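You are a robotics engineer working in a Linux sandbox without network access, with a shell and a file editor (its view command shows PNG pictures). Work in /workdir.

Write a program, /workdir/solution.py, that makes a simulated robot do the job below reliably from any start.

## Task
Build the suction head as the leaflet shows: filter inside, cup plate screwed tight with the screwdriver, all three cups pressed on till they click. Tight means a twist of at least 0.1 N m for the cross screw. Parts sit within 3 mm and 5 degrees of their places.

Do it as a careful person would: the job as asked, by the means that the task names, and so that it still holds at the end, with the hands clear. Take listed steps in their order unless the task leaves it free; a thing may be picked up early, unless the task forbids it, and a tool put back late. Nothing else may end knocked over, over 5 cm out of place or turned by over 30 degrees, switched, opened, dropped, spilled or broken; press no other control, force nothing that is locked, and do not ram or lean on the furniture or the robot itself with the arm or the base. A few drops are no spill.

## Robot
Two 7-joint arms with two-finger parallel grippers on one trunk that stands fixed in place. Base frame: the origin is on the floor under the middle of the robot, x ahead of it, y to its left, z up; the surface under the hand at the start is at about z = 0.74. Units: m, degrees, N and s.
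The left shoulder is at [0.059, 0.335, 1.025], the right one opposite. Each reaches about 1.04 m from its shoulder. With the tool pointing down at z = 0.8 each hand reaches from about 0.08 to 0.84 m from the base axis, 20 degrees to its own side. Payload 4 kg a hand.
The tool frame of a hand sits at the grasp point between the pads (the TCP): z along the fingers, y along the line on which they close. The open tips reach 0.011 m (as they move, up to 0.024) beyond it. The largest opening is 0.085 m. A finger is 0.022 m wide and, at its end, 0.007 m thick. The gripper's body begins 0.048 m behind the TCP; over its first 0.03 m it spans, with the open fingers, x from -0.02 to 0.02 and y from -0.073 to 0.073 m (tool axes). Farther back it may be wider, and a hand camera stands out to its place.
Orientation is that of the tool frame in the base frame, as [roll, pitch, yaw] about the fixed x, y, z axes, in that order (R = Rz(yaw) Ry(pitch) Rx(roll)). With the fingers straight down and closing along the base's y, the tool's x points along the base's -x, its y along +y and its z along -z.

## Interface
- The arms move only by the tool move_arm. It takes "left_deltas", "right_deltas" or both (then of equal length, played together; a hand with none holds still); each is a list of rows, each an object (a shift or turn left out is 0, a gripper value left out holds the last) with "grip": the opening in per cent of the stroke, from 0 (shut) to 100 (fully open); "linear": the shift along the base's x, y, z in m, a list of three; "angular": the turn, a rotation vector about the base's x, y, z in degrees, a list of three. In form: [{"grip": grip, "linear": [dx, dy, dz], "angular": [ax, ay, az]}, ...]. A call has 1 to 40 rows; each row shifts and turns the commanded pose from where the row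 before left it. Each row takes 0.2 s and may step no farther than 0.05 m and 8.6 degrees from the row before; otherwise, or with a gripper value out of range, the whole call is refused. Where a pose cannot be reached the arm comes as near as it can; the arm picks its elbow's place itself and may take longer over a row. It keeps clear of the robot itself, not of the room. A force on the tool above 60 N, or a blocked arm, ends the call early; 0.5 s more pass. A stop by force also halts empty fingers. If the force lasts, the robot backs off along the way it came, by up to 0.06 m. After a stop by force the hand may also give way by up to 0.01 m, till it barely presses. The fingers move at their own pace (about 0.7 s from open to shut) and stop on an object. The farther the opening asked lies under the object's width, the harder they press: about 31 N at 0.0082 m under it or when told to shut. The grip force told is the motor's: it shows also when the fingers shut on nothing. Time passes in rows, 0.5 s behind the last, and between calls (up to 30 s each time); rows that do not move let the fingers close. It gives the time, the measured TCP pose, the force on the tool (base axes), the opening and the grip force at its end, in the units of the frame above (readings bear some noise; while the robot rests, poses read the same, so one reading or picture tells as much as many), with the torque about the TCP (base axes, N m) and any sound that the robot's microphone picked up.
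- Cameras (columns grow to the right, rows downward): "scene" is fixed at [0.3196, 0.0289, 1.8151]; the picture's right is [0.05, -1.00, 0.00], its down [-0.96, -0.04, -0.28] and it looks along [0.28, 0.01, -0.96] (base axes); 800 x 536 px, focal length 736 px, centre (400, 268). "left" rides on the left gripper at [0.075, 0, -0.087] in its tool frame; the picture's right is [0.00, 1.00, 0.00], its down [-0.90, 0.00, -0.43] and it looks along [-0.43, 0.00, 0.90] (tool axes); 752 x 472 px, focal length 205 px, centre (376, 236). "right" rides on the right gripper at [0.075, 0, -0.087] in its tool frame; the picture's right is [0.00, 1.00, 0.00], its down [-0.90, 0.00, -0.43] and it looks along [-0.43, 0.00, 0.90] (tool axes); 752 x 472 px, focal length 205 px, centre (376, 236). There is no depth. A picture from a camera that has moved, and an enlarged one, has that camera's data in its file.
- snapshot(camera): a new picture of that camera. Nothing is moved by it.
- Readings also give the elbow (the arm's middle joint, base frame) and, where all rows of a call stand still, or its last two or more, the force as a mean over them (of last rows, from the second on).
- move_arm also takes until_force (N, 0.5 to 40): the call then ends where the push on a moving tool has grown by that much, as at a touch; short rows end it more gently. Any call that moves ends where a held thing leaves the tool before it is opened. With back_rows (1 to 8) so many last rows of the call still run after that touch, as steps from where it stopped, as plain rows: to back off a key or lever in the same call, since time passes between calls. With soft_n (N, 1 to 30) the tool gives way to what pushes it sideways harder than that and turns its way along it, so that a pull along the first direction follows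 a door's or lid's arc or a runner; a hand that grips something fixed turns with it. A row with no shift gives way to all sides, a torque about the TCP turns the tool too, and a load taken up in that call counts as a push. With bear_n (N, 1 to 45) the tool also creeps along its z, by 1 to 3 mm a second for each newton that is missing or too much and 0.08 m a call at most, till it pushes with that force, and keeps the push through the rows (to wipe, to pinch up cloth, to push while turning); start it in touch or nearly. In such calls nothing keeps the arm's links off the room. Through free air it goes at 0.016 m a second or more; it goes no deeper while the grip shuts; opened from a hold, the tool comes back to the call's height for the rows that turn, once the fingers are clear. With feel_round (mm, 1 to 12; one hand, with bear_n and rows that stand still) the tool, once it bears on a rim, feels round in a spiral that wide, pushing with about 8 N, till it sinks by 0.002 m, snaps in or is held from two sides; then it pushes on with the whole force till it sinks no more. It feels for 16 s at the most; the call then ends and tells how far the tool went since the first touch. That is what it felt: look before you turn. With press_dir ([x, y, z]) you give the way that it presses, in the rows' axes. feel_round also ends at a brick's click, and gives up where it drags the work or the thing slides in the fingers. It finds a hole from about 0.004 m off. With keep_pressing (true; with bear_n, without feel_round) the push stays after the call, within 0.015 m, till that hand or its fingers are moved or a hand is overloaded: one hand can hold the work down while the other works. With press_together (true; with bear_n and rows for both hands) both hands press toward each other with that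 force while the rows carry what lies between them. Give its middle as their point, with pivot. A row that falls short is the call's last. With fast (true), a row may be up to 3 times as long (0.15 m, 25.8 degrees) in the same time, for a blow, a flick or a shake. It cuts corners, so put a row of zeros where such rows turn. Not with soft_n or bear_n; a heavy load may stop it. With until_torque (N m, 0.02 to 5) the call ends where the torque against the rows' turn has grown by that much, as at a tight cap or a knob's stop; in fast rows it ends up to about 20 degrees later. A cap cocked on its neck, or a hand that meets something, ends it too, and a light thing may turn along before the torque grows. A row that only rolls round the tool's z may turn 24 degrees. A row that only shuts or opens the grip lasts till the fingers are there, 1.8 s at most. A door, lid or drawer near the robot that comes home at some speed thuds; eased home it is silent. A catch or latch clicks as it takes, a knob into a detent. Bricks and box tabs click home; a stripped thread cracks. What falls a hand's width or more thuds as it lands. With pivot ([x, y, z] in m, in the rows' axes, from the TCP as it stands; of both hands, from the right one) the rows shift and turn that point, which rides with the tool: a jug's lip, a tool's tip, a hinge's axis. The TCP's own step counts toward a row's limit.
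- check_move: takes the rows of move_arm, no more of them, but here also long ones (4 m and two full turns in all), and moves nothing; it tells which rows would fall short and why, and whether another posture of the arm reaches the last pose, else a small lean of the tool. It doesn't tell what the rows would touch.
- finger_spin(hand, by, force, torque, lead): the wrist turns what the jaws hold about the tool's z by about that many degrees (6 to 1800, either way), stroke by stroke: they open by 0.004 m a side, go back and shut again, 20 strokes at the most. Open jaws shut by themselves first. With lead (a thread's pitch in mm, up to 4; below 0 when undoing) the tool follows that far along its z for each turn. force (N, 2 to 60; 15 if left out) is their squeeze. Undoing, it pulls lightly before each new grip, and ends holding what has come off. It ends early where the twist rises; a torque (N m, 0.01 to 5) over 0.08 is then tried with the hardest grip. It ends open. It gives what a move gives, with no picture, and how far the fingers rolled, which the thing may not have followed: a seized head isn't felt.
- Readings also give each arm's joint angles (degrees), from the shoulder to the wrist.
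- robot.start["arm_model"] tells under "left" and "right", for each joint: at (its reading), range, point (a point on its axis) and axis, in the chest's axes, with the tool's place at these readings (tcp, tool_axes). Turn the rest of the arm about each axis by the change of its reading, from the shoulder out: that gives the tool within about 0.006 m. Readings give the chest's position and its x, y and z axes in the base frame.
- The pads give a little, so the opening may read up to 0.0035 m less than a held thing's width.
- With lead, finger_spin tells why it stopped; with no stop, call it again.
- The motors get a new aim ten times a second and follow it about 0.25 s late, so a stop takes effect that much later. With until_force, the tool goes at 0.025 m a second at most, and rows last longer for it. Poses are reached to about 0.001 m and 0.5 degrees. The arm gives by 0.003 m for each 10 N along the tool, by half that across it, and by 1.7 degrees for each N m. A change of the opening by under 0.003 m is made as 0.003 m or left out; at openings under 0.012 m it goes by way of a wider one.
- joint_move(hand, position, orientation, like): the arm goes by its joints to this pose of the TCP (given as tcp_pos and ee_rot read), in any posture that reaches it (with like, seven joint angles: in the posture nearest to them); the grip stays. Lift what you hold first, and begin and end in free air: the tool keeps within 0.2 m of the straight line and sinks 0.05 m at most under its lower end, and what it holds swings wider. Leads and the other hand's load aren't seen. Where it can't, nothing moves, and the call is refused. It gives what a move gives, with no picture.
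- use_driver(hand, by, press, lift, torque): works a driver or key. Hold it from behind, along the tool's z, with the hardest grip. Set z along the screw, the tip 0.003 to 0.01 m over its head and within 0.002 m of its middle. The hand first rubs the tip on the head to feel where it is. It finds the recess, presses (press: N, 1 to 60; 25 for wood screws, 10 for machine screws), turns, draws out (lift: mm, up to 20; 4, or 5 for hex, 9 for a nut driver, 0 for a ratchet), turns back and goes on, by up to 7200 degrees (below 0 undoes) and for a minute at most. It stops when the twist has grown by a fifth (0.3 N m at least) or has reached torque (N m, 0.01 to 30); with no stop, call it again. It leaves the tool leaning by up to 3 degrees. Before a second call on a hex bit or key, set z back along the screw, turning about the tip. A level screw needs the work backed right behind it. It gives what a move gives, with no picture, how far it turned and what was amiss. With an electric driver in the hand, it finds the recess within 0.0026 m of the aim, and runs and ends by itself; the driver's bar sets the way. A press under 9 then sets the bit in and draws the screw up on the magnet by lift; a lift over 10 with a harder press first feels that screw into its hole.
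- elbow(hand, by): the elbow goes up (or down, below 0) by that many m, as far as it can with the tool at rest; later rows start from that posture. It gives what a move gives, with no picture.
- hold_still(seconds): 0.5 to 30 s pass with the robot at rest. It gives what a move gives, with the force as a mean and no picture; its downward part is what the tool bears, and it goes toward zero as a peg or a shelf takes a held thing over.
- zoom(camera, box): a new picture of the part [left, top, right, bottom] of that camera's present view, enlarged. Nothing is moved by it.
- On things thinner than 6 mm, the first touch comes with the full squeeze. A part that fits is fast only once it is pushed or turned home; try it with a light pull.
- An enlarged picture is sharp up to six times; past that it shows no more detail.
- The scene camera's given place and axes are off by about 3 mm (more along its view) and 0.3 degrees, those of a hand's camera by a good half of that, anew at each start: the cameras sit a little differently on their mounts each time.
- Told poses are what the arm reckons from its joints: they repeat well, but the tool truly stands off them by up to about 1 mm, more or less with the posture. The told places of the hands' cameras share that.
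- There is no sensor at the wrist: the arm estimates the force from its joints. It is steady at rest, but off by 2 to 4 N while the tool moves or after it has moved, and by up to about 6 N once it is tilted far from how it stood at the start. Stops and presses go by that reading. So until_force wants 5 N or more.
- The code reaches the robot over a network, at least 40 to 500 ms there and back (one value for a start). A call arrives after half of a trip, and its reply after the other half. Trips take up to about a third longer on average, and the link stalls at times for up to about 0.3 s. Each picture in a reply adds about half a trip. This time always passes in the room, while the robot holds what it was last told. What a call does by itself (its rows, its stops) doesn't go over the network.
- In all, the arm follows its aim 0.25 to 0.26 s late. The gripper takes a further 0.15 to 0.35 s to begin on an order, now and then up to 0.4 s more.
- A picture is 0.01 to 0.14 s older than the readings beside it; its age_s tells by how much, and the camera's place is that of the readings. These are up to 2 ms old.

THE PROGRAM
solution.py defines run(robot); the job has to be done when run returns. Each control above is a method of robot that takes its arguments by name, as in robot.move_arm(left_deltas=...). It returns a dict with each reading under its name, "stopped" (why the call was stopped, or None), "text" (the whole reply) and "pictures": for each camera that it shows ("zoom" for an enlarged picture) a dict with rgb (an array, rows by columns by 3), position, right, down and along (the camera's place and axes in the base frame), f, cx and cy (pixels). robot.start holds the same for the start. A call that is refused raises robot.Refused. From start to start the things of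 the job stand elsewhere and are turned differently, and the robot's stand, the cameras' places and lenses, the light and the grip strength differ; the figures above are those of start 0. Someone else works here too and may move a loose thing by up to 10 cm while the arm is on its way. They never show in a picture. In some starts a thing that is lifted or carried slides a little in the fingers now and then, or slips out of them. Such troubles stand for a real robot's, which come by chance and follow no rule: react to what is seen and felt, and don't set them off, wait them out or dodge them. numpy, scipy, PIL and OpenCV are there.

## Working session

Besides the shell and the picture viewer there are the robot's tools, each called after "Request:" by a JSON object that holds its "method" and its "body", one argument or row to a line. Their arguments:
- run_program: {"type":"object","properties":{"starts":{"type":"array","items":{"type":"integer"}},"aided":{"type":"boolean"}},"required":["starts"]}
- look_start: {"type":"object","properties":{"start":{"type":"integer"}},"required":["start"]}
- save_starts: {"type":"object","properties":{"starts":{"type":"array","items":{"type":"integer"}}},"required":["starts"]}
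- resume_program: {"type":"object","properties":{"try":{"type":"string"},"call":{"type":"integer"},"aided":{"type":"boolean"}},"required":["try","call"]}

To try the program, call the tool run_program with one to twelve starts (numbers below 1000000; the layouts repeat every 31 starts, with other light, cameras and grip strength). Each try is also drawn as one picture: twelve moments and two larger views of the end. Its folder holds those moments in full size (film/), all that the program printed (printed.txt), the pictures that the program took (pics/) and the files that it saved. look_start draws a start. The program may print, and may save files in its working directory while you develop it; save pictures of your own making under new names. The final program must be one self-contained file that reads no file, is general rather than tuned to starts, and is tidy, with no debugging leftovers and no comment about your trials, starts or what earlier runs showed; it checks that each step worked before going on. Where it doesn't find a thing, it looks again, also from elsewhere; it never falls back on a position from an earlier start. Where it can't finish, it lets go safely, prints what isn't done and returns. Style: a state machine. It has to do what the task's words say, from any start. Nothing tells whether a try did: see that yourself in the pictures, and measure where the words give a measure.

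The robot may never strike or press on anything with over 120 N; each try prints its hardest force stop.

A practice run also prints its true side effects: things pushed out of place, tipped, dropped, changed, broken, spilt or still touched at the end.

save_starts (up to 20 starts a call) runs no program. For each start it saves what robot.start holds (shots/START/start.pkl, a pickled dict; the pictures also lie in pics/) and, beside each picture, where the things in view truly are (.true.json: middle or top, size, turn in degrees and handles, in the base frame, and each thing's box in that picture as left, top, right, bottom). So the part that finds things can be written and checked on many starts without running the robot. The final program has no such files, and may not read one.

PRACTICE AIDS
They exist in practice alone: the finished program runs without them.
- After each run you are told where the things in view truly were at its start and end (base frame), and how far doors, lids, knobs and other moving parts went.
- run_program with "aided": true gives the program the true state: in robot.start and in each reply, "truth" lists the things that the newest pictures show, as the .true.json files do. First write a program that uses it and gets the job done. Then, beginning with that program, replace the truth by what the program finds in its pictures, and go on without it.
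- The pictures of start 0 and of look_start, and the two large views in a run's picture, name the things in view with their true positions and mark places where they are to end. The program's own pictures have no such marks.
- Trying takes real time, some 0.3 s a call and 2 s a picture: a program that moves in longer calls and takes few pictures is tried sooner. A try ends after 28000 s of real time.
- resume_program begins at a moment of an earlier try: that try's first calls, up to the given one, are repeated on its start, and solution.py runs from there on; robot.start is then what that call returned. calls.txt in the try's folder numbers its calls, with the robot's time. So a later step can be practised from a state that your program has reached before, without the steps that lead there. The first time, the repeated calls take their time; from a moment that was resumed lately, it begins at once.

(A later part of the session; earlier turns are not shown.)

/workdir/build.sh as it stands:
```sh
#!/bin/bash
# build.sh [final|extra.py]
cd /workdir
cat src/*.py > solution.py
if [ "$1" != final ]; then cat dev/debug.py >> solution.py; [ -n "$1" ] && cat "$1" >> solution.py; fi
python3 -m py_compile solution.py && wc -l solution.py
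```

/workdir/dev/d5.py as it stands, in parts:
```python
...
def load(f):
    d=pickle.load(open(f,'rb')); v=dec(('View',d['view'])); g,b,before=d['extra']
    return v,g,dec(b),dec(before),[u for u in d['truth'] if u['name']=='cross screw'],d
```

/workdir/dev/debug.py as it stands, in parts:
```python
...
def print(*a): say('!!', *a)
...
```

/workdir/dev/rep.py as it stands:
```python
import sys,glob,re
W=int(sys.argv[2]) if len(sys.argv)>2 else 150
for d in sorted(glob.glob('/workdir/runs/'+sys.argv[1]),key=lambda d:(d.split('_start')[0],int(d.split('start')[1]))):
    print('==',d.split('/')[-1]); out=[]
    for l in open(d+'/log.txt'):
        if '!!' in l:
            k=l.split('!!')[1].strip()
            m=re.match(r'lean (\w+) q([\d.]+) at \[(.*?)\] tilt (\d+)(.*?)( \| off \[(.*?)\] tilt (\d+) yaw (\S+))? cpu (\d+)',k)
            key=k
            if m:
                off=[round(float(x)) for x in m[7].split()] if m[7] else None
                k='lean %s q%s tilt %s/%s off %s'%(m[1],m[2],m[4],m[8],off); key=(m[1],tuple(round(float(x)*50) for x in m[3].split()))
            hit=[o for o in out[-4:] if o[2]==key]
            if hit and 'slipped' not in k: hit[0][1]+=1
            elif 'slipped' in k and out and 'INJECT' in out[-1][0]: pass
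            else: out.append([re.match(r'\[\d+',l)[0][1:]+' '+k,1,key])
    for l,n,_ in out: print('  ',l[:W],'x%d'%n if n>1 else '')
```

```bash
cd /workdir; export OMP_NUM_THREADS=1 OPENBLAS_NUM_THREADS=1; python3 - <<'EOF'
import pickle,numpy as np
a=pickle.load(open('dev/lean_s1.pkl','rb')); b=pickle.load(open('dev/lean_shown.pkl','rb')); G=pickle.load(open('dev/lean_list.pkl','rb'))
for g,x,y in zip(G,a,b):
    if abs(x[1]-y[1])>0.02: print(g['fs'][0][14:], round(g['dist'],3), round(x[1],2), round(y[1],2))
EOF
grep -n "drop" src/50*
```

```text
031_start12/dbg/041_lean_screw.pkl 0.002 0.46 0.54
031_start12/dbg/048_lean_screw.pkl 0.001 0.47 0.55
031_start12/dbg/113_lean_screw.pkl 0.001 0.38 0.4
031_start15/dbg/064_lean_screw.pkl 0.002 0.51 0.59
031_start15/dbg/076_lean_screw.pkl 0.003 0.52 0.6
031_start15/dbg/088_lean_screw.pkl 0.002 0.48 0.56
031_start15/dbg/102_lean_screw.pkl 0.001 0.48 0.56
031_start15/dbg/120_lean_screw.pkl 0.001 0.57 0.65
031_start16/dbg/052_lean_screw.pkl 0.001 0.52 0.6
031_start16/dbg/066_lean_screw.pkl 0.001 0.52 0.6
031_start16/dbg/075_lean_screw.pkl 0.001 0.51 0.59
031_start16/dbg/084_lean_screw.pkl 0.001 0.5 0.58
031_start16/dbg/093_lean_screw.pkl 0.001 0.5 0.58
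031_start16/dbg/102_lean_screw.pkl 0.001 0.49 0.57
031_start16/dbg/111_lean_screw.pkl 0.001 0.49 0.57
031_start16/dbg/118_lean_screw.pkl 0.002 0.36 0.4
031_start16/dbg/281_lean_screw.pkl 0.002 0.36 0.41
031_start17/dbg/025_lean_screw.pkl 0.001 0.48 0.56
031_start9/dbg/031_lean_screw.pkl 0.001 0.57 0.65
031_start9/dbg/036_lean_screw.pkl 0.001 0.53 0.61
031_start9/dbg/041_lean_screw.pkl 0.002 0.37 0.45
031_start9/dbg/046_lean_screw.pkl 0.002 0.38 0.46
031_start9/dbg/063_lean_screw.pkl 0.002 0.4 0.48
034_start11/dbg/043_lean_screw.pkl 0.001 0.55 0.63
034_start11/dbg/052_lean_screw.pkl 0.001 0.54 0.62
034_start11/dbg/059_lean_screw.pkl 0.002 0.53 0.61
034_start19/dbg/375_lean_screw.pkl 0.001 0.37 0.43
034_start19/dbg/527_lean_screw.pkl 0.001 0.38 0.44
035_start31/dbg/050_lean_screw.pkl 0.001 0.43 0.51
035_start31/dbg/108_lean_screw.pkl 0.002 0.53 0.61
035_start31/dbg/117_lean_screw.pkl 0.003 0.53 0.61
035_start31/dbg/152_lean_screw.pkl 0.008 0.52 0.6
035_start35/dbg/048_lean_screw.pkl 0.001 0.53 0.61
035_start36/dbg/320_lean_screw.pkl 0.0 0.12 0.2
035_start36/dbg/1502_lean_screw.pkl 0.0 0.12 0.2
035_start38/dbg/055_lean_screw.pkl 0.002 0.49 0.57
035_start39/dbg/034_lean_screw.pkl 0.001 0.56 0.64
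035_start42/dbg/060_lean_screw.pkl 0.001 0.55 0.63
035_start42/dbg/071_lean_screw.pkl 0.001 0.52 0.6
035_start47/dbg/056_lean_screw.pkl 0.005 0.55 0.63
036_start63/dbg/035_lean_screw.pkl 0.007 0.48 0.57
036_start63/dbg/038_lean_screw.pkl 0.001 0.49 0.57
036_start63/dbg/236_lean_screw.pkl 0.007 0.48 0.56
036_start63/dbg/422_lean_screw.pkl 0.004 0.55 0.63
036_start64/dbg/140_lean_screw.pkl 0.0 0.63 0.71
036_start64/dbg/143_lean_screw.pkl 0.005 0.52 0.61
036_start64/dbg/341_lean_screw.pkl 0.006 0.48 0.57
036_start65/dbg/030_lean_screw.pkl 0.001 0.46 0.54
036_start65/dbg/038_lean_screw.pkl 0.001 0.5 0.58
036_start65/dbg/056_lean_screw.pkl 0.0 0.47 0.55
036_start65/dbg/062_lean_screw.pkl 0.0 0.48 0.56
036_start65/dbg/068_lean_screw.pkl 0.0 0.46 0.54
036_start65/dbg/106_lean_screw.pkl 0.002 0.51 0.6
036_start65/dbg/109_lean_screw.pkl 0.002 0.32 0.35
036_start65/dbg/126_lean_screw.pkl 0.004 0.47 0.56
036_start65/dbg/186_lean_screw.pkl 0.002 0.47 0.55
036_start67/dbg/155_lean_screw.pkl 0.003 0.53 0.61
036_start67/dbg/209_lean_screw.pkl 0.004 0.54 0.62
036_start67/dbg/310_lean_screw.pkl 0.007 0.57 0.65
036_start67/dbg/317_lean_screw.pkl 0.003 0.54 0.62
036_start67/dbg/452_lean_screw.pkl 0.001 0.57 0.65
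036_start69/dbg/044_lean_screw.pkl 0.005 0.52 0.6
036_start69/dbg/047_lean_screw.pkl 0.001 0.51 0.59
036_start69/dbg/102_lean_screw.pkl 0.008 0.46 0.54
036_start69/dbg/111_lean_screw.pkl 0.001 0.52 0.6
036_start70/dbg/054_lean_screw.pkl 0.001 0.41 0.49
036_start70/dbg/155_lean_screw.pkl 0.002 0.68 0.77
036_start70/dbg/162_lean_screw.pkl 0.001 0.39 0.47
036_start78/dbg/300_lean_screw.pkl 0.002 0.49 0.57
043_start110/dbg/043_lean_screw.pkl 0.006 0.54 0.62
043_start131/dbg/078_lean_screw.pkl 0.003 0.54 0.62
043_start168/dbg/069_lean_screw.pkl 0.001 0.55 0.63
043_start168/dbg/125_lean_screw.pkl 0.002 0.55 0.63
043_start168/dbg/244_lean_screw.pkl 0.005 0.53 0.61
043_start168/dbg/292_lean_screw.pkl 0.002 0.56 0.64
043_start168/dbg/344_lean_screw.pkl 0.001 0.52 0.61
043_start47/dbg/046_lean_screw.pkl 0.005 0.55 0.63
043_start62/dbg/041_lean_screw.pkl 0.005 0.58 0.66
043_start62/dbg/049_lean_screw.pkl 0.004 0.56 0.64
043_start62/dbg/064_lean_screw.pkl 0.006 0.55 0.63
043_start62/dbg/094_lean_screw.pkl 0.003 0.52 0.61
043_start62/dbg/103_lean_screw.pkl 0.005 0.51 0.61
043_start62/dbg/110_lean_screw.pkl 0.006 0.55 0.63
043_start62/dbg/117_lean_screw.pkl 0.002 0.54 0.62
043_start62/dbg/198_lean_screw.pkl 0.005 0.54 0.62
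043_start62/dbg/205_lean_screw.pkl 0.003 0.56 0.64
043_start67/dbg/067_lean_screw.pkl 0.008 0.56 0.64
031_start14/dbg/041_lean_screw.pkl 9 0.55 0.63
031_start14/dbg/036_lean_screw.pkl 9 0.55 0.63
031_start14/dbg/031_lean_screw.pkl 9 0.56 0.64
043_start168/dbg/645_lean_screw.pkl 0.278 0.22 0.3
043_start167/dbg/191_lean_screw.pkl 0.248 0.17 0.25
043_start167/dbg/835_lean_screw.pkl 0.248 0.14 0.23
043_start167/dbg/807_lean_screw.pkl 0.243 0.17 0.25
043_start167/dbg/174_lean_screw.pkl 0.243 0.17 0.25
043_start167/dbg/154_lean_screw.pkl 0.244 0.16 0.24
036_start64/dbg/252_lean_screw.pkl 0.241 0.17 0.25
043_start167/dbg/860_lean_screw.pkl 0.469 -0.03 0.05
036_start63/dbg/425_lean_screw.pkl 0.164 0.07 0.11
036_start69/dbg/467_lean_screw.pkl 0.044 0.1 0.18
035_start31/dbg/936_lean_screw.pkl 0.061 0.17 0.25
036_start69/dbg/294_lean_screw.pkl 0.044 0.12 0.2
034_start19/dbg/616_lean_screw.pkl 0.069 0.16 0.24
034_start19/dbg/474_lean_screw.pkl 0.069 0.16 0.24
034_start19/dbg/967_lean_screw.pkl 0.069 0.16 0.25
043_start167/dbg/479_lean_screw.pkl 0.168 0.18 0.26
034_start19/dbg/099_lean_screw.pkl 0.106 0.15 0.24
197:        drop = max(0, screw.floor - TABLE - relief.most("ground", screw.middle + (RAKE - 0.008) * way, 0.006))
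203:            over, end = raised(touch, 0.009 - rise), shifted(touch, RAKE * way - (rise + drop) * Z)
```

```bash
cd /workdir; ./build.sh
```

```text
2253 solution.py
```

Request:
{"method": "run_program", "body": {
  "starts": [67,167,168,38,47,40,41,43,44,73,74,75],
  "aided": true
}}

```text
start 67: the program ran to its end; ended at 2317 s after 1060 calls; force stops 0; side effects: none; picture: runs/047_start67/film.png
truly, at the start (base frame, m): air filter middle [0.714, 0.265, 0.759], turned -138.0 degrees; cup plate middle [0.684, 0.53, 0.755], turned -91.0 degrees; cross screw middle [0.533, -0.074, 0.744], turned 120.0 degrees; cross screw middle [0.733, 0.124, 0.744], turned 154.0 degrees; suction cup middle [0.747, -0.019, 0.758], turned -118.0 degrees; suction cup middle [0.677, 0.12, 0.758], turned 30.0 degrees; suction cup middle [0.715, -0.132, 0.758], turned -43.0 degrees; cross screwdriver middle [0.396, 0.013, 0.755], turned -96.0 degrees
truly, at the end (base frame, m): air filter middle [0.6, 0.19, 0.81], turned -31.0 degrees; cup plate middle [0.585, 0.191, 0.83], turned -91.0 degrees; cross screw middle [0.6, 0.225, 0.818], turned 82.0 degrees; cross screw middle [0.6, 0.155, 0.818], turned -85.0 degrees; suction cup middle [0.63, 0.24, 0.846], turned 133.0 degrees; suction cup middle [0.542, 0.191, 0.847], turned -162.0 degrees; suction cup middle [0.628, 0.14, 0.846], turned -92.0 degrees; short divider middle [0.465, -0.885, 0.769], turned -90.0 degrees; short divider middle [0.515, -0.885, 0.769], turned -90.0 degrees

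start 167: the program ran to its end; ended at 2864 s after 1353 calls; force stops 0; side effects: none; picture: runs/047_start167/film.png
truly, at the start (base frame, m): air filter middle [0.657, 0.205, 0.759], turned -154.0 degrees; cup plate middle [0.675, 0.402, 0.755], turned -58.0 degrees; suction cup middle [0.749, -0.006, 0.758], turned -155.0 degrees; suction cup middle [0.701, 0.072, 0.758], turned 134.0 degrees; suction cup middle [0.567, -0.171, 0.758], turned 101.0 degrees; cross screwdriver middle [0.402, -0.06, 0.755], turned -57.0 degrees
truly, at the end (base frame, m): cup plate middle [0.585, 0.09, 0.83], turned -90.0 degrees; cross screw middle [0.6, 0.055, 0.818], turned -94.0 degrees; cross screw middle [0.6, 0.125, 0.818], turned -2.0 degrees; suction cup middle [0.629, 0.14, 0.846], turned 116.0 degrees; suction cup middle [0.542, 0.09, 0.846], turned -85.0 degrees; suction cup middle [0.629, 0.04, 0.846], turned 16.0 degrees

start 168: the program ran to its end; ended at 2325 s after 1124 calls; force stops 0; side effects: none; picture: runs/047_start168/film.png
truly, at the start (base frame, m): air filter middle [0.538, 0.141, 0.759], turned 57.0 degrees; cup plate middle [0.727, 0.46, 0.755], turned -16.0 degrees; cross screw middle [0.742, 0.051, 0.744], turned -111.0 degrees; cross screw middle [0.627, 0.015, 0.744], turned 96.0 degrees; suction cup middle [0.702, 0.233, 0.758], turned 125.0 degrees; suction cup middle [0.76, 0.098, 0.758], turned -95.0 degrees; suction cup middle [0.664, -0.082, 0.77], turned -144.0 degrees; cross screwdriver middle [0.518, -0.1, 0.755], turned -87.0 degrees
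truly, at the end (base frame, m): air filter middle [0.65, 0.14, 0.81], turned -158.0 degrees; cup plate middle [0.635, 0.141, 0.83], turned -91.0 degrees; cross screw middle [0.65, 0.175, 0.818], turned 132.0 degrees; suction cup middle [0.68, 0.191, 0.846], turned 145.0 degrees; suction cup middle [0.678, 0.09, 0.846], turned -110.0 degrees; suction cup middle [0.592, 0.141, 0.846], turned 122.0 degrees

start 38: the program ran to its end; ended at 1598 s after 871 calls; force stops 0; side effects: none; picture: runs/047_start38/film.png
truly, at the start (base frame, m): air filter middle [0.741, 0.11, 0.759], turned -128.0 degrees; cup plate middle [0.663, 0.331, 0.755], turned -134.0 degrees; cross screw middle [0.831, -0.282, 0.744], turned -63.0 degrees; cross screw middle [0.768, -0.181, 0.744], turned 140.0 degrees; suction cup middle [0.665, -0.038, 0.758], turned -143.0 degrees; suction cup middle [0.676, -0.281, 0.758], turned 154.0 degrees; suction cup middle [0.689, -0.167, 0.77], turned -178.0 degrees; cross screwdriver middle [0.447, -0.095, 0.755], turned -72.0 degrees
truly, at the end (base frame, m): air filter middle [0.651, 0.09, 0.81], turned 52.0 degrees; cup plate middle [0.635, 0.09, 0.83], turned -90.0 degrees; cross screw middle [0.65, 0.055, 0.818], turned -142.0 degrees; cross screw middle [0.65, 0.125, 0.818], turned 122.0 degrees; suction cup middle [0.592, 0.09, 0.846], turned 71.0 degrees; suction cup middle [0.679, 0.04, 0.846], turned 130.0 degrees; suction cup middle [0.679, 0.14, 0.846], turned 121.0 degrees

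start 47: the program ran to its end; ended at 2007 s after 1024 calls; force stops 0; side effects: none; picture: runs/047_start47/film.png
truly, at the start (base frame, m): air filter middle [0.601, 0.235, 0.759], turned 120.0 degrees; cup plate middle [0.529, 0.364, 0.755], turned -164.0 degrees; cross screw middle [0.714, -0.273, 0.744], turned -9.0 degrees; cross screw middle [0.431, 0.12, 0.744], turned 174.0 degrees; suction cup middle [0.534, 0.219, 0.758], turned 59.0 degrees; suction cup middle [0.744, -0.136, 0.758], turned 115.0 degrees; suction cup middle [0.614, -0.001, 0.758], turned -170.0 degrees; cross screwdriver middle [0.568, -0.188, 0.755], turned -55.0 degrees; leaflet middle [0.861, 0.216, 0.873], turned -93.0 degrees
truly, at the end (base frame, m): air filter middle [0.6, 0.09, 0.81], turned -1.0 degrees; cup plate middle [0.585, 0.09, 0.83], turned -91.0 degrees; cross screw middle [0.6, 0.125, 0.818], turned 90.0 degrees; cross screw middle [0.6, 0.055, 0.818], turned -130.0 degrees; suction cup middle [0.629, 0.04, 0.846], turned 160.0 degrees; suction cup middle [0.542, 0.091, 0.846], turned 11.0 degrees; suction cup middle [0.629, 0.14, 0.846], turned -158.0 degrees

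start 40: the program ran to its end; ended at 1820 s after 864 calls; force stops 0; side effects: none; picture: runs/047_start40/film.png
truly, at the start (base frame, m): air filter middle [0.478, 0.146, 0.759], turned -89.0 degrees; cup plate middle [0.641, 0.266, 0.755], turned 142.0 degrees; cross screw middle [0.483, 0.03, 0.744], turned -11.0 degrees; cross screw middle [0.649, -0.061, 0.744], turned -74.0 degrees; suction cup middle [0.639, -0.114, 0.77], turned 58.0 degrees; suction cup middle [0.704, -0.033, 0.758], turned -18.0 degrees; suction cup middle [0.721, -0.155, 0.758], turned -84.0 degrees; cross screwdriver middle [0.387, -0.095, 0.755], turned -123.0 degrees; leaflet middle [0.875, 0.133, 0.873], turned -85.0 degrees
truly, at the end (base frame, m): air filter middle [0.6, 0.04, 0.81], turned -180.0 degrees; cup plate middle [0.585, 0.04, 0.83], turned -91.0 degrees; cross screw middle [0.6, 0.075, 0.818], turned 84.0 degrees; cross screw middle [0.6, 0.005, 0.818], turned -93.0 degrees; suction cup middle [0.542, 0.041, 0.846], turned -12.0 degrees; suction cup middle [0.63, 0.09, 0.846], turned -131.0 degrees; suction cup middle [0.628, -0.01, 0.846], turned -170.0 degrees

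start 41: the program ran to its end; ended at 1967 s after 880 calls; force stops 0; side effects: none; picture: runs/047_start41/film.png
truly, at the start (base frame, m): air filter middle [0.653, 0.126, 0.759], turned -38.0 degrees; cup plate middle [0.578, 0.273, 0.755], turned 20.0 degrees; cross screw middle [0.771, -0.168, 0.744], turned 13.0 degrees; cross screw middle [0.786, -0.237, 0.744], turned -36.0 degrees; suction cup middle [0.603, -0.037, 0.758], turned -30.0 degrees; suction cup middle [0.651, -0.312, 0.758], turned 115.0 degrees; suction cup middle [0.709, -0.073, 0.758], turned 133.0 degrees; cross screwdriver middle [0.467, -0.088, 0.755], turned -110.0 degrees
truly, at the end (base frame, m): air filter middle [0.65, 0.04, 0.81], turned 54.0 degrees; cup plate middle [0.635, 0.04, 0.83], turned -90.0 degrees; cross screw middle [0.65, 0.075, 0.818], turned 90.0 degrees; cross screw middle [0.65, 0.005, 0.818], turned -110.0 degrees; suction cup middle [0.679, 0.091, 0.846], turned -110.0 degrees; suction cup middle [0.592, 0.04, 0.846], turned 36.0 degrees; suction cup middle [0.679, -0.01, 0.846], turned 4.0 degrees

start 43: the program ran to its end; ended at 2030 s after 949 calls; force stops 0; side effects: none; picture: runs/047_start43/film.png
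truly, at the start (base frame, m): air filter middle [0.657, 0.205, 0.759], turned -154.0 degrees; cup plate middle [0.675, 0.402, 0.755], turned -58.0 degrees; cross screw middle [0.629, -0.285, 0.744], turned -104.0 degrees; cross screw middle [0.654, -0.019, 0.744], turned -27.0 degrees; suction cup middle [0.749, -0.006, 0.758], turned -155.0 degrees; suction cup middle [0.701, 0.072, 0.758], turned 134.0 degrees; suction cup middle [0.567, -0.171, 0.758], turned 101.0 degrees; cross screwdriver middle [0.402, -0.06, 0.755], turned -57.0 degrees
truly, at the end (base frame, m): air filter middle [0.6, 0.09, 0.81], turned -69.0 degrees; cup plate middle [0.585, 0.09, 0.83], turned -90.0 degrees; cross screw middle [0.6, 0.055, 0.818], turned -89.0 degrees; cross screw middle [0.6, 0.125, 0.818], turned 118.0 degrees; suction cup middle [0.629, 0.04, 0.846], turned 135.0 degrees; suction cup middle [0.629, 0.14, 0.846], turned 124.0 degrees; suction cup middle [0.542, 0.09, 0.846], turned 8.0 degrees

start 44: the program ran to its end; ended at 1884 s after 936 calls; force stops 0; side effects: none; picture: runs/047_start44/film.png
truly, at the start (base frame, m): air filter middle [0.538, 0.141, 0.759], turned 57.0 degrees; cup plate middle [0.727, 0.461, 0.755], turned -16.0 degrees; cross screw middle [0.742, 0.052, 0.744], turned -111.0 degrees; cross screw middle [0.627, 0.015, 0.744], turned 96.0 degrees; suction cup middle [0.702, 0.233, 0.758], turned 125.0 degrees; suction cup middle [0.76, 0.098, 0.758], turned -95.0 degrees; suction cup middle [0.664, -0.082, 0.77], turned -144.0 degrees; cross screwdriver middle [0.518, -0.1, 0.755], turned -87.0 degrees
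truly, at the end (base frame, m): air filter middle [0.651, 0.141, 0.81], turned -149.0 degrees; cup plate middle [0.635, 0.14, 0.83], turned -90.0 degrees; cross screw middle [0.65, 0.175, 0.818], turned 23.0 degrees; cross screw middle [0.65, 0.105, 0.818], turned -84.0 degrees; suction cup middle [0.68, 0.09, 0.847], turned 31.0 degrees; suction cup middle [0.679, 0.19, 0.846], turned -159.0 degrees; suction cup middle [0.592, 0.14, 0.847], turned 123.0 degrees

start 73: the program ran to its end; ended at 1886 s after 980 calls; force stops 0; side effects: none; picture: runs/047_start73/film.png
truly, at the start (base frame, m): air filter middle [0.511, 0.041, 0.759], turned -17.0 degrees; cup plate middle [0.585, 0.333, 0.755], turned -112.0 degrees; cross screw middle [0.684, -0.295, 0.744], turned 154.0 degrees; cross screw middle [0.763, 0.098, 0.744], turned -57.0 degrees; suction cup middle [0.74, 0.182, 0.758], turned 56.0 degrees; suction cup middle [0.567, 0.185, 0.756], turned -2.0 degrees; suction cup middle [0.58, -0.065, 0.758], turned -89.0 degrees; cross screwdriver middle [0.466, -0.14, 0.755], turned -112.0 degrees; leaflet middle [0.896, 0.106, 0.873], turned -92.0 degrees
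truly, at the end (base frame, m): air filter middle [0.6, 0.09, 0.81], turned 84.0 degrees; cup plate middle [0.585, 0.09, 0.83], turned -90.0 degrees; cross screw middle [0.6, 0.055, 0.818], turned -114.0 degrees; cross screw middle [0.6, 0.125, 0.818], turned -157.0 degrees; suction cup middle [0.629, 0.039, 0.846], turned 179.0 degrees; suction cup middle [0.541, 0.09, 0.846], turned -87.0 degrees; suction cup middle [0.628, 0.14, 0.846], turned 26.0 degrees

start 74: the program ran to its end; ended at 1786 s after 903 calls; force stops 0; side effects: none; picture: runs/047_start74/film.png
truly, at the start (base frame, m): air filter middle [0.657, 0.205, 0.759], turned -154.0 degrees; cup plate middle [0.675, 0.402, 0.755], turned -58.0 degrees; cross screw middle [0.629, -0.285, 0.744], turned -104.0 degrees; cross screw middle [0.654, -0.019, 0.744], turned -27.0 degrees; suction cup middle [0.749, -0.006, 0.758], turned -155.0 degrees; suction cup middle [0.701, 0.072, 0.758], turned 134.0 degrees; suction cup middle [0.567, -0.171, 0.758], turned 101.0 degrees; cross screwdriver middle [0.402, -0.06, 0.755], turned -57.0 degrees
truly, at the end (base frame, m): air filter middle [0.6, 0.09, 0.81], turned -64.0 degrees; cup plate middle [0.585, 0.09, 0.83], turned -90.0 degrees; cross screw middle [0.6, 0.055, 0.818], turned -97.0 degrees; cross screw middle [0.6, 0.125, 0.818], turned 108.0 degrees; suction cup middle [0.629, 0.04, 0.846], turned 113.0 degrees; suction cup middle [0.63, 0.14, 0.846], turned 152.0 degrees; suction cup middle [0.542, 0.091, 0.846], turned 22.0 degrees

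start 75: the program ran to its end; ended at 2078 s after 932 calls; force stops 0; side effects: none; picture: runs/047_start75/film.png
truly, at the start (base frame, m): air filter middle [0.538, 0.141, 0.759], turned 57.0 degrees; cup plate middle [0.727, 0.46, 0.755], turned -16.0 degrees; cross screw middle [0.742, 0.051, 0.744], turned -111.0 degrees; cross screw middle [0.627, 0.015, 0.744], turned 96.0 degrees; suction cup middle [0.702, 0.233, 0.758], turned 125.0 degrees; suction cup middle [0.76, 0.098, 0.758], turned -95.0 degrees; suction cup middle [0.664, -0.082, 0.77], turned -144.0 degrees; cross screwdriver middle [0.518, -0.1, 0.755], turned -87.0 degrees
truly, at the end (base frame, m): air filter middle [0.65, 0.14, 0.81], turned 125.0 degrees; cup plate middle [0.635, 0.14, 0.83], turned -90.0 degrees; cross screw middle [0.65, 0.105, 0.818], turned -116.0 degrees; cross screw middle [0.65, 0.175, 0.818], turned 104.0 degrees; suction cup middle [0.68, 0.19, 0.846], turned -95.0 degrees; suction cup middle [0.679, 0.09, 0.846], turned -143.0 degrees; suction cup middle [0.592, 0.14, 0.846], turned 139.0 degrees
```

```bash
cd /workdir; python3 dev/rep.py '047*' 220 | grep -v "^ *[0-9]* lean "
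```

```text
== 047_start38
   756 A cup may not stand quite straight. 
   871 The suction head is built. 
== 047_start40
   286 take_driver: the screwdriver is not where it was x2
   864 The suction head is built. 
== 047_start41
   115 clear_round_housing: the cup is not where it was 
   880 The suction head is built. 
== 047_start43
   373 take_driver: the screwdriver is not where it was 
   949 The suction head is built. 
== 047_start44
   936 The suction head is built. 
== 047_start47
   134 insert_filter: the filter is not where it was 
   458 take_driver: the screwdriver is not where it was 
   840 return_driver: the screwdriver slipped out of the right hand 
   846 LANDED [] 
   1024 The suction head is built. 
== 047_start67
   221 seat_plate: the plate is not where it was 
   265 seat_plate: the plate slipped out of the left hand 
   272 LANDED [([0.138, 0.324, -0.06], 0)] 
   309 seat_plate: the plate slipped out of the left hand 
   316 LANDED [([0.116, 0.322, -0.06], 0)] 
   1060 The suction head is built. 
== 047_start73
   231 stand_screw: the fingers did not close on the screw 
   276 RAKE screw q0.62 at [0.76   0.1011 0.7443] tilt 78 | off [-1.   0.1  0.3] tilt 78 yaw 154.0 ('right', '[0.7611 0.1025 0.778 ] yaw -120 lean 30@-120', -120.00000000000001) cpu 3 
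   295 RAKED from [ 0.161  0.011 -0.071] to [([0.001, -0.035, 0.009], 0), ([0.161, 0.01, -0.071], 78)] 
   372 stand_screw: the screw slipped out of the left hand 
   378 LANDED [([0.001, -0.035, 0.009], 0), ([-0.11, -0.088, -0.071], 78)] 
   980 The suction head is built. 
== 047_start74
   128 seat_plate: the plate slipped out of the left hand 
   134 LANDED [([0.072, 0.312, -0.06], 0)] 
   168 seat_plate: the plate slipped out of the left hand 
   174 LANDED [([0.08, 0.314, -0.06], 0)] 
   903 The suction head is built. 
== 047_start75
   130 clear_round_housing: the screw slipped out of the left hand 
   136 LANDED [([-0.074, -0.076, -0.071], 78), ([-0.023, -0.125, -0.071], 78)] 
   932 The suction head is built. 
== 047_start167
   176 clear_round_housing: the screw slipped out of the right hand 
   182 LANDED [([-0.112, -0.122, -0.066], 180)] 
   336 RAKE screw q0.39 at [ 0.6984 -0.0442  0.7443] tilt 78 | off [210.4 -12.2  -4.7] tilt 180 yaw -128.0 None cpu 2 
   341 stand_screw: the screw is not where it was 
   649 stand_screw: the screw slipped out of the left hand 
   656 LANDED [([0.0, -0.035, 0.009], 0), ([-0.071, 0.004, -0.071], 77)] 
   683 RAKE screw q0.66 at [0.5294 0.0948 0.7443] tilt 78 | off [0.4 0.8 0.3] tilt 77 yaw -158.0 ('right', '[0.5297 0.1005 0.777 ] yaw -15 lean 40@165', -165.00000000000003) cpu 3 
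   702 RAKED from [-0.07   0.005 -0.071] to [([0.0, -0.035, 0.009], 0), ([-0.086, -0.019, -0.071], 78)] 
   1273 press_cup: there is no way to take the cup 
   1353 The suction head is built. 
== 047_start168
   238 seat_plate: the plate slipped out of the left hand 
   244 LANDED [([0.077, 0.32, -0.06], 0)] 
   282 seat_plate: the plate slipped out of the left hand 
   288 LANDED [([0.078, 0.321, -0.06], 0)] 
   326 seat_plate: the plate slipped out of the left hand 
   332 LANDED [([0.04, 0.204, -0.06], 0)] 
   419 stand_screw: the screw slipped out of the left hand 
   425 LANDED [([-0.148, -0.119, -0.071], 78), ([-0.023, -0.125, -0.071], 78)] 
   893 return_driver: the screwdriver slipped out of the right hand 
   899 LANDED [] 
   1124 The suction head is built. 
```

```bash
cd /workdir; cat dev/debug.py | head -150; ls runs/047_start38; tail -5 runs/047_start38/printed.txt | cut -c1-600
```

```text
# ---- development aids (not part of the final program)
import os, time, pickle, traceback
np.set_printoptions(precision=4, suppress=True, linewidth=200)
DBG = dict(n=0, truth=[], calls=0, t=0)
os.makedirs('dbg', exist_ok=True)
NAMES = {'air filter': AIR_FILTER, 'cup plate': CUP_PLATE, 'cross screw': SCREW, 'suction cup': SUCTION_CUP, 'cross screwdriver': DRIVER}
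import builtins
LOG = open('log.txt', 'w'); MOVES = open('moves.txt', 'w')
def say(*a): builtins.print('[%d %.0fs]' % (DBG['calls'], DBG['t']), *a, file=LOG, flush=True)
def print(*a): say('!!', *a)
class Spy:
    def __init__(s, robot): s._r = robot; s.start = robot.start; s.Refused = robot.Refused
    def __getattr__(s, name):
        f = getattr(s._r, name)
        def g(**kw):
            DBG['calls'] += 1
            r = f(**kw)
            if 'truth' in r and r.get('pictures'): DBG['truth'] = r['truth']
            if 't' in r: DBG['t'] = r['t']
            if 'left_tcp_pos' in r:
                for h in ('left', 'right'):
                    if h + '_deltas' in kw or kw.get('hand') == h:
                        builtins.print(DBG['calls'], name, h, len(kw.get(h + '_deltas', [])), {k: v for k, v in kw.items() if 'deltas' not in k}, [x for x in kw.get(h + '_deltas', [])[:1] if 'grip' in x], r[h + '_tcp_pos'], r[h + '_ee_rot'], 'F', r[h + '_wrist_force'], 'w', r[h + '_opening'], r[h + '_gripper_force'], r[h + '_joint angles'], (r['stopped'] or '')[:70], file=MOVES, flush=True)
            if name == 'check_move' and 'every row is in reach' not in r['text']: say('   check_move:', r['text'][:160].replace('\n', ' '))
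            heard = [l for l in r['text'].split('\n') if 'heard' in l]
            if heard: say('   ', heard)
            if r.get('stopped') and 'as much as was asked' not in r['stopped']: say('   stop:', r['stopped'][:150])
            if name == 'use_driver': say('   ', [l for l in r['text'].split('\n') if not l.startswith(('left', 'right', 'chest', 't:'))])
            return r
        return g
def overlay(view, items, tag):
    DBG['n'] += 1
    im = np.clip(view.rgb * 160, 0, 255).astype(np.uint8)[..., ::-1].copy()
    for solids in items:
        try: p, n = view.outline(solids, count=70)
        except Exception: continue
        for u in view.project(p): cv2.circle(im, (int(u[0] * 8), int(u[1] * 8)), 7, (0, 0, 255), -1, cv2.LINE_AA, 3)
    cv2.putText(im, '%d %s' % (DBG['calls'], tag), (5, 25), 0, 0.8, (0, 255, 255), 2)
    cv2.imwrite('dbg/%03d_%s.jpg' % (DBG['n'], tag.split()[0]), im)
    if KEEP_VIEWS:
        v = View.__new__(View); v.__dict__.update(view.__dict__); v.shades = {}; v.rgb = view.rgb.astype(np.float16)
        pickle.dump(dict(view=v.__dict__, items=items, truth=DBG['truth'], tag=tag, extra=DBG.pop('extra', None)), open('dbg/%03d_%s.pkl' % (DBG['n'], tag.split()[0]), 'wb'))
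KEEP_VIEWS = True
def versus(thing):
    tr = [u for u in DBG['truth'] if NAMES.get(u['name']) is thing.kind]
    m = thing.middle if thing.kind is not CUP_PLATE else apply(thing.pose, [-0.0145, 0, 0.015])
    s = '%s q%.2f at %s tilt %.0f' % (thing.kind.name, thing.quality, m.round(4), angle(thing.axis, Z))
    if thing.kind is CUP_PLATE: s += ' yaw %.1f' % wrap(bearing(thing.pose[:3, 0]) - 90)
    if not tr: return s
    u = min(tr, key=lambda u: np.linalg.norm(np.array(u['centre']) - m))
    return s + ' | off %s tilt %s yaw %s' % (((m - u['centre']) * 1000).round(1), u['tilt'], u['yaw'])
_rec = Bench.recognise
def recognise(self, kind, view, guesses, doubt, before=None):
    t = _rec(self, kind, view, guesses, doubt, before)
    who = 'scene' if view.position[2] > 1.3 else 'hand'
    say('  see(%s)' % who, versus(t)); DBG['extra'] = (guesses, enc(self), enc(before))
    overlay(view, [moved(t.pose, s) for _, s in kind.looks], '%s_%s q%.2f' % (who, kind.name, t.quality))
    return t
Bench.recognise = recognise
_lean = Bench.recognise_leaning
def recognise_leaning(self, level, views):
    t0 = time.process_time(); t = _lean(self, level, views)
    say('  !! lean', versus(t), 'cpu %.0f' % (time.process_time() - t0))
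    for v in views:
        DBG['extra'] = (enc(level), enc(self), enc(t))
        overlay(v, [moved(t.pose, s) for _, s in t.kind.looks], 'lean_%s q%.2f' % (t.kind.name, t.quality))
    return t
Bench.recognise_leaning = recognise_leaning
_look = Camera.look
def look(self, *a, **k):
    DBG['view'] = _look(self, *a, **k); return DBG['view']
Camera.look = look
def wrap_method(cls, name, before=None, after=None):
    f = getattr(cls, name, None)
    if f is None: return
    def g(self, *a, **k):
        if before: before(self, *a, **k)
        r = None
        try:
            r = f(self, *a, **k); return r
        finally:
            if after:
                try: after(self, r, *a, **k)
                except Exception: say(traceback.format_exc())
    g.__name__ = name; setattr(cls, name, g)
def describe(T):
    yaw, lean = yaw_and_lean(T[:3, :3]); return '%s yaw %.0f lean %.0f@%.0f' % (origin(T).round(4), yaw, np.linalg.norm(lean), bearing(-T[:3, 2]))
def before_load(s, arm, *a, **k): DBG['hold'] = arm.load.pose
def after_load(s, r, arm, *a, **k):
    if not arm.load: return
    h = arm.held; d = arm.load.along(h.kind.grip_at) - apply(DBG['hold'], h.kind.grip_at * Z)
    h.quality = arm.load.quality; say('  load', versus(h), 'moved', (d * 1000).round(1), rotation_vector(arm.load.pose[:3, :3] @ DBG['hold'][:3, :3].T).round(1), 'open', arm.opening)
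    DBG['extra'] = (arm.pose, DBG['hold'], arm.opening)
    overlay(DBG['view'], [moved(h.pose, s) for _, s in HELD_LOOKS.get(h.kind, h.kind.looks)], 'load_%s q%.2f' % (h.kind.name, h.quality))
wrap_method(Worker, 'check_load', before_load, after_load)
wrap_method(Worker, 'close_on', lambda s, t, g: say(' grasp', t.kind.name, g.arm.name, describe(g.pose), 'open %.3f cost %.1f' % (g.opening, g.cost)),
            lambda s, r, t, g: say('  closed', g.arm.opening, 'off', ((origin(g.arm.pose) - origin(g.pose)) * 1000).round(1), 'q', g.arm.read('joint angles')))
wrap_method(Worker, 'set_in', lambda s, arm, goal, *a, **k: (say(' set_in', describe(goal @ inverse(arm.load.pose)), 'q', arm.read('joint angles')), DBG.update(goal=goal)), lambda s, *a, **k: DBG.pop('goal', None))
wrap_method(Arm, 'lower', None, lambda arm, r, *a, **k: 'goal' in DBG and arm.load and say('   poke', r, ((origin(arm.held.pose) - origin(DBG['goal'])) * 1000).round(1), arm.read('wrist_force')))
wrap_method(Worker, 'put_down', None, lambda s, r, arm, g: say(' put down', describe(arm.pose)))
wrap_method(Arm, 'calibrate', None, lambda s, r: say('calibrated', s.name, s.camera.error * 1000, s.read('joint angles')))
wrap_method(Job, 'find_fixtures', None, lambda s, r: s.bench and say('housing', origin(s.bench.housing), bearing(s.bench.housing[:3, 0]), s.scene.error, 'leaflet', origin(s.bench.leaflet), 'parkings', [a.parking for a in s.arms]))
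_fit = fit
def fit(views, looks, T, *a, **k):
    r = _fit(views, looks, T, *a, **k)
    who = __import__('sys')._getframe(1).f_code.co_name
    if who == 'find_bit': DBG.setdefault('qs', []).append(round(r[1], 2))
    elif who not in ('refit', 'check_load', 'calibrate', '<genexpr>', 'recognise_leaning'):
        say('  fit in', who, 'q%.2f' % r[1], 'moved', ((origin(r[0]) - origin(T)) * 1000).round(1), rotation_vector(r[0][:3, :3] @ T[:3, :3].T).round(1), 'to', origin(r[0]).round(4))
        DBG['extra'] = (T, a, k); overlay(views[0], [moved(r[0], s) for _, s in looks], '%s q%.2f' % (who, r[1]))
    return r
def enc(x):
    if isinstance(x, Thing): return ('Thing', x.kind.name, x.pose, x.quality)
    if isinstance(x, Kind): return ('Kind', x.name)
    if isinstance(x, View): return ('View', {**x.__dict__, 'shades': {}, 'rgb': x.rgb.astype(np.float16)})
    if isinstance(x, Bench): return ('Bench', enc(x.__dict__))
    if isinstance(x, list): return [enc(y) for y in x]
    if isinstance(x, dict): return {enc(k): enc(v) for k, v in x.items()}
    return x
def dec(x):
    K = {k.name: k for k in KINDS}
    if isinstance(x, tuple) and isinstance(x[0], str):
        if x[0] == 'Thing': return Thing(K[x[1]], x[2], x[3])
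        if x[0] == 'Kind': return K[x[1]]
        if x[0] == 'View': v = View.__new__(View); v.__dict__.update(x[1]); v.rgb = v.rgb.astype(np.float32); return v
        if x[0] == 'Bench': b = Bench(None, None); b.__dict__.update(dec(x[1])); return b
    if isinstance(x, list): return [dec(y) for y in x]
    if isinstance(x, dict): return {dec(k): dec(v) for k, v in x.items()}
    return x
def dump(job, name):
    os.makedirs('states', exist_ok=True)
    d = {k: enc(v) for k, v in job.__dict__.items() if k not in ('left', 'right', 'arms', 'scene', 'interrupted', 'get_ready')}
    cams = [(c.white, c.error) for c in (job.scene, job.left.camera, job.right.camera)]
    pickle.dump(dict(job=d, cams=cams, loads=[enc(a.load) for a in job.arms], state=name, parkings=[a.parking for a in job.arms]), open('states/%d_%s.pkl' % (DBG['calls'], name), 'wb'))
    say('STATE', name)
STATES = 'insert_filter clear_round_housing seat_plate stand_screw take_driver tighten return_driver press_cup give_up'.split()
for _n in STATES: wrap_method(Job, _n, lambda s, _n=_n: dump(s, _n))
RESUME = None
def restore(robot):
    import base64, zlib
    call, blob = RESUME; d = pickle.loads(zlib.decompress(base64.b64decode(blob)))
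    job = Job(Spy(robot)); job.__dict__.update(dec(d['job'])); DBG['calls'] = call + 3
    for c, (w, e) in zip((job.scene, job.left.camera, job.right.camera), d['cams']): c.white, c.error = w, e
    for a, l in zip(job.arms, d['loads']): a.load = dec(l); a.at_rest = False
    for a, p in zip(job.arms, d.get('parkings', [0, 0])): a.parking = p
    job.get_ready = getattr(job, d['state'])
    return job
def tipinfo(arm): return ((origin(arm.held.pose) - DBG['hole']) * 1000).round(1) if arm.load else None
wrap_method(Worker, 'drive', lambda s, arm, head: DBG.update(hole=head))
calls.txt
dbg
film
film.png
log.txt
marks
moves.txt
pics
printed.txt
solution.py
states
```

```bash
cd /workdir; sed -n 150,260p dev/debug.py; for r in runs/047*; do echo $r; tail -3 $r/log.txt | cut -c1-700; done; cat runs/047_start38/printed.txt | head; ls runs/047_start38/marks
```

```text
wrap_method(Worker, 'drive', lambda s, arm, head: DBG.update(hole=head))
wrap_method(Worker, 'find_bit', None, lambda s, r, arm, R: arm.load and (say('  bit', (origin(arm.load.pose) * 1000).round(1), 'q', DBG.pop('qs', None), 'lean %.0f' % angle(R[:, 2], Z), arm.read('joint angles')),
            overlay(DBG['view'], [arm.held.solids[-2:]], 'bit')))
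wrap_method(Worker, 'set_bit', None, lambda s, r, arm, *a: say('   touch', tipinfo(arm)))
wrap_method(Arm, 'twist', None, lambda arm, r, p, ax, deg, pace: say('   twist', deg, pace, r, tipinfo(arm), arm.read('wrist_force'), 'j7', arm.read('joint angles')[6]))
wrap_method(Arm, 'press', None, lambda arm, r, f: say('   press', arm.clicks, round(1000 * (origin(arm.pose)[2] - f), 1), arm.read('wrist_force'), arm.load and origin(arm.held.pose).round(4)))
def run(robot):
    t0 = time.process_time()
    try: (restore(robot) if RESUME else Job(Spy(robot))).run()
    except Exception: say('!! CRASH', traceback.format_exc()[-1500:]); builtins.print('CRASH')
    say('cpu', round(time.process_time() - t0))
def after_slip(job, r):
    if DBG.get('lost') and not any(a.load for a in job.arms) and job.bench:
        job.park(); job.scene.look()
        say('!! LANDED', [((np.array(u['centre']) - origin(job.bench.housing)).round(3).tolist(), u['tilt']) for u in DBG['truth'] if NAMES.get(u['name']) is DBG['lost']])
    DBG['lost'] = None
_call = Arm.call
def call(self, tool, **k):
    kind = self.load and self.load.kind
    try: return _call(self, tool, **k)
    except Setback as e:
        if 'slipped' in str(e): DBG['lost'] = kind
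        raise
Arm.call = call
wrap_method(Job, 'recover', None, after_slip)
_marks = Bench.small_marks
def small_marks(self, view):
    r = _marks(self, view); DBG['m'] = DBG.get('m', 0) + 1
    if DBG['m'] < 70:
        os.makedirs('marks', exist_ok=True)
        pickle.dump(dict(view=enc(view), bench=enc(self), truth=DBG['truth'], found=r), open('marks/%04d.pkl' % DBG['calls'], 'wb'))
    return r
Bench.small_marks = small_marks
MOST_CALLS = 2500
def cut(job):
    if DBG['calls'] > MOST_CALLS: job.PATIENCE = 0
wrap_method(Job, 'recover', cut)
def _before_rake(s, screw): DBG['raked'] = screw
_best_rake = best_rake
def best_rake(*a):
    t0 = time.process_time(); r = _best_rake(*a)
    say('!! RAKE', versus(a[1]), r and (r[0].name, describe(r[1]), bearing(r[2])), 'cpu %.0f' % (time.process_time() - t0)); return r
def _after_rake(s, r, screw):
    if r:
        arm = min(s.arms, key=lambda a: apart(origin(a.pose), screw.middle)); DBG['calls'] -= 0
        v = arm.look(screw.middle, 0.06); overlay(v, [screw.solids], 'raked'); h = origin(s.bench.housing)
        say('!! RAKED from', (screw.middle - h).round(3), 'to', [((np.array(u['centre']) - h).round(3).tolist(), u['tilt']) for u in DBG['truth'] if u['name'] == 'cross screw'])
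wrap_method(Worker, 'rake', None, _after_rake)
runs/047_start167
[1350 2853s]   fit in confirm q0.67 moved [1.1 0.3 0. ] [0. 0. 0.] to [0.6295 0.0401 0.828 ]
[1353 2864s] !! The suction head is built.
[1353 2864s] cpu 191
runs/047_start168
[1122 2319s]   fit in confirm q0.72 moved [-0.8  0.7  0. ] [0. 0. 0.] to [0.5911 0.1416 0.828 ]
[1124 2325s] !! The suction head is built.
[1124 2325s] cpu 196
runs/047_start38
[869 1594s]   fit in confirm q0.76 moved [-0.3  0.8  0. ] [0. 0. 0.] to [0.6788 0.1409 0.828 ]
[871 1598s] !! The suction head is built.
[871 1598s] cpu 57
runs/047_start40
[862 1814s]   fit in confirm q0.75 moved [0.3 0.2 0. ] [0. 0. 0.] to [0.6292 0.0896 0.828 ]
[864 1820s] !! The suction head is built.
[864 1820s] cpu 102
runs/047_start41
[878 1960s]   fit in confirm q0.78 moved [-0.4  1.   0. ] [0. 0. 0.] to [ 0.6778 -0.0104  0.828 ]
[880 1967s] !! The suction head is built.
[880 1967s] cpu 74
runs/047_start43
[947 2023s]   fit in confirm q0.71 moved [0.5 0.  0. ] [0. 0. 0.] to [0.629  0.0396 0.828 ]
[949 2030s] !! The suction head is built.
[949 2030s] cpu 73
runs/047_start44
[934 1879s]   fit in confirm q0.68 moved [-0.2  0.5  0. ] [0. 0. 0.] to [0.5911 0.1408 0.828 ]
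[936 1884s] !! The suction head is built.
[936 1884s] cpu 89
runs/047_start47
[1021 1999s]   fit in confirm q0.74 moved [-0.2  0.1  0. ] [0. 0. 0.] to [0.5417 0.0908 0.828 ]
[1024 2007s] !! The suction head is built.
[1024 2007s] cpu 118
runs/047_start67
[1057 2305s]   fit in confirm q0.75 moved [-0.4 -0.1  0. ] [0. 0. 0.] to [0.629  0.2407 0.828 ]
[1060 2316s] !! The suction head is built.
[1060 2316s] cpu 132
runs/047_start73
[978 1882s]   fit in confirm q0.76 moved [-1.8 -1.3  0. ] [0. 0. 0.] to [0.5395 0.0893 0.828 ]
[980 1886s] !! The suction head is built.
[980 1886s] cpu 110
runs/047_start74
[901 1781s]   fit in confirm q0.63 moved [0.9 1.  0. ] [0. 0. 0.] to [0.63   0.0404 0.828 ]
[903 1786s] !! The suction head is built.
[903 1786s] cpu 103
runs/047_start75
[930 2072s]   fit in confirm q0.78 moved [-0.1 -0.2  0. ] [0. 0. 0.] to [0.592 0.14  0.828]
[932 2078s] !! The suction head is built.
[932 2078s] cpu 116
0058.pkl
0062.pkl
0067.pkl
0071.pkl
0244.pkl
```

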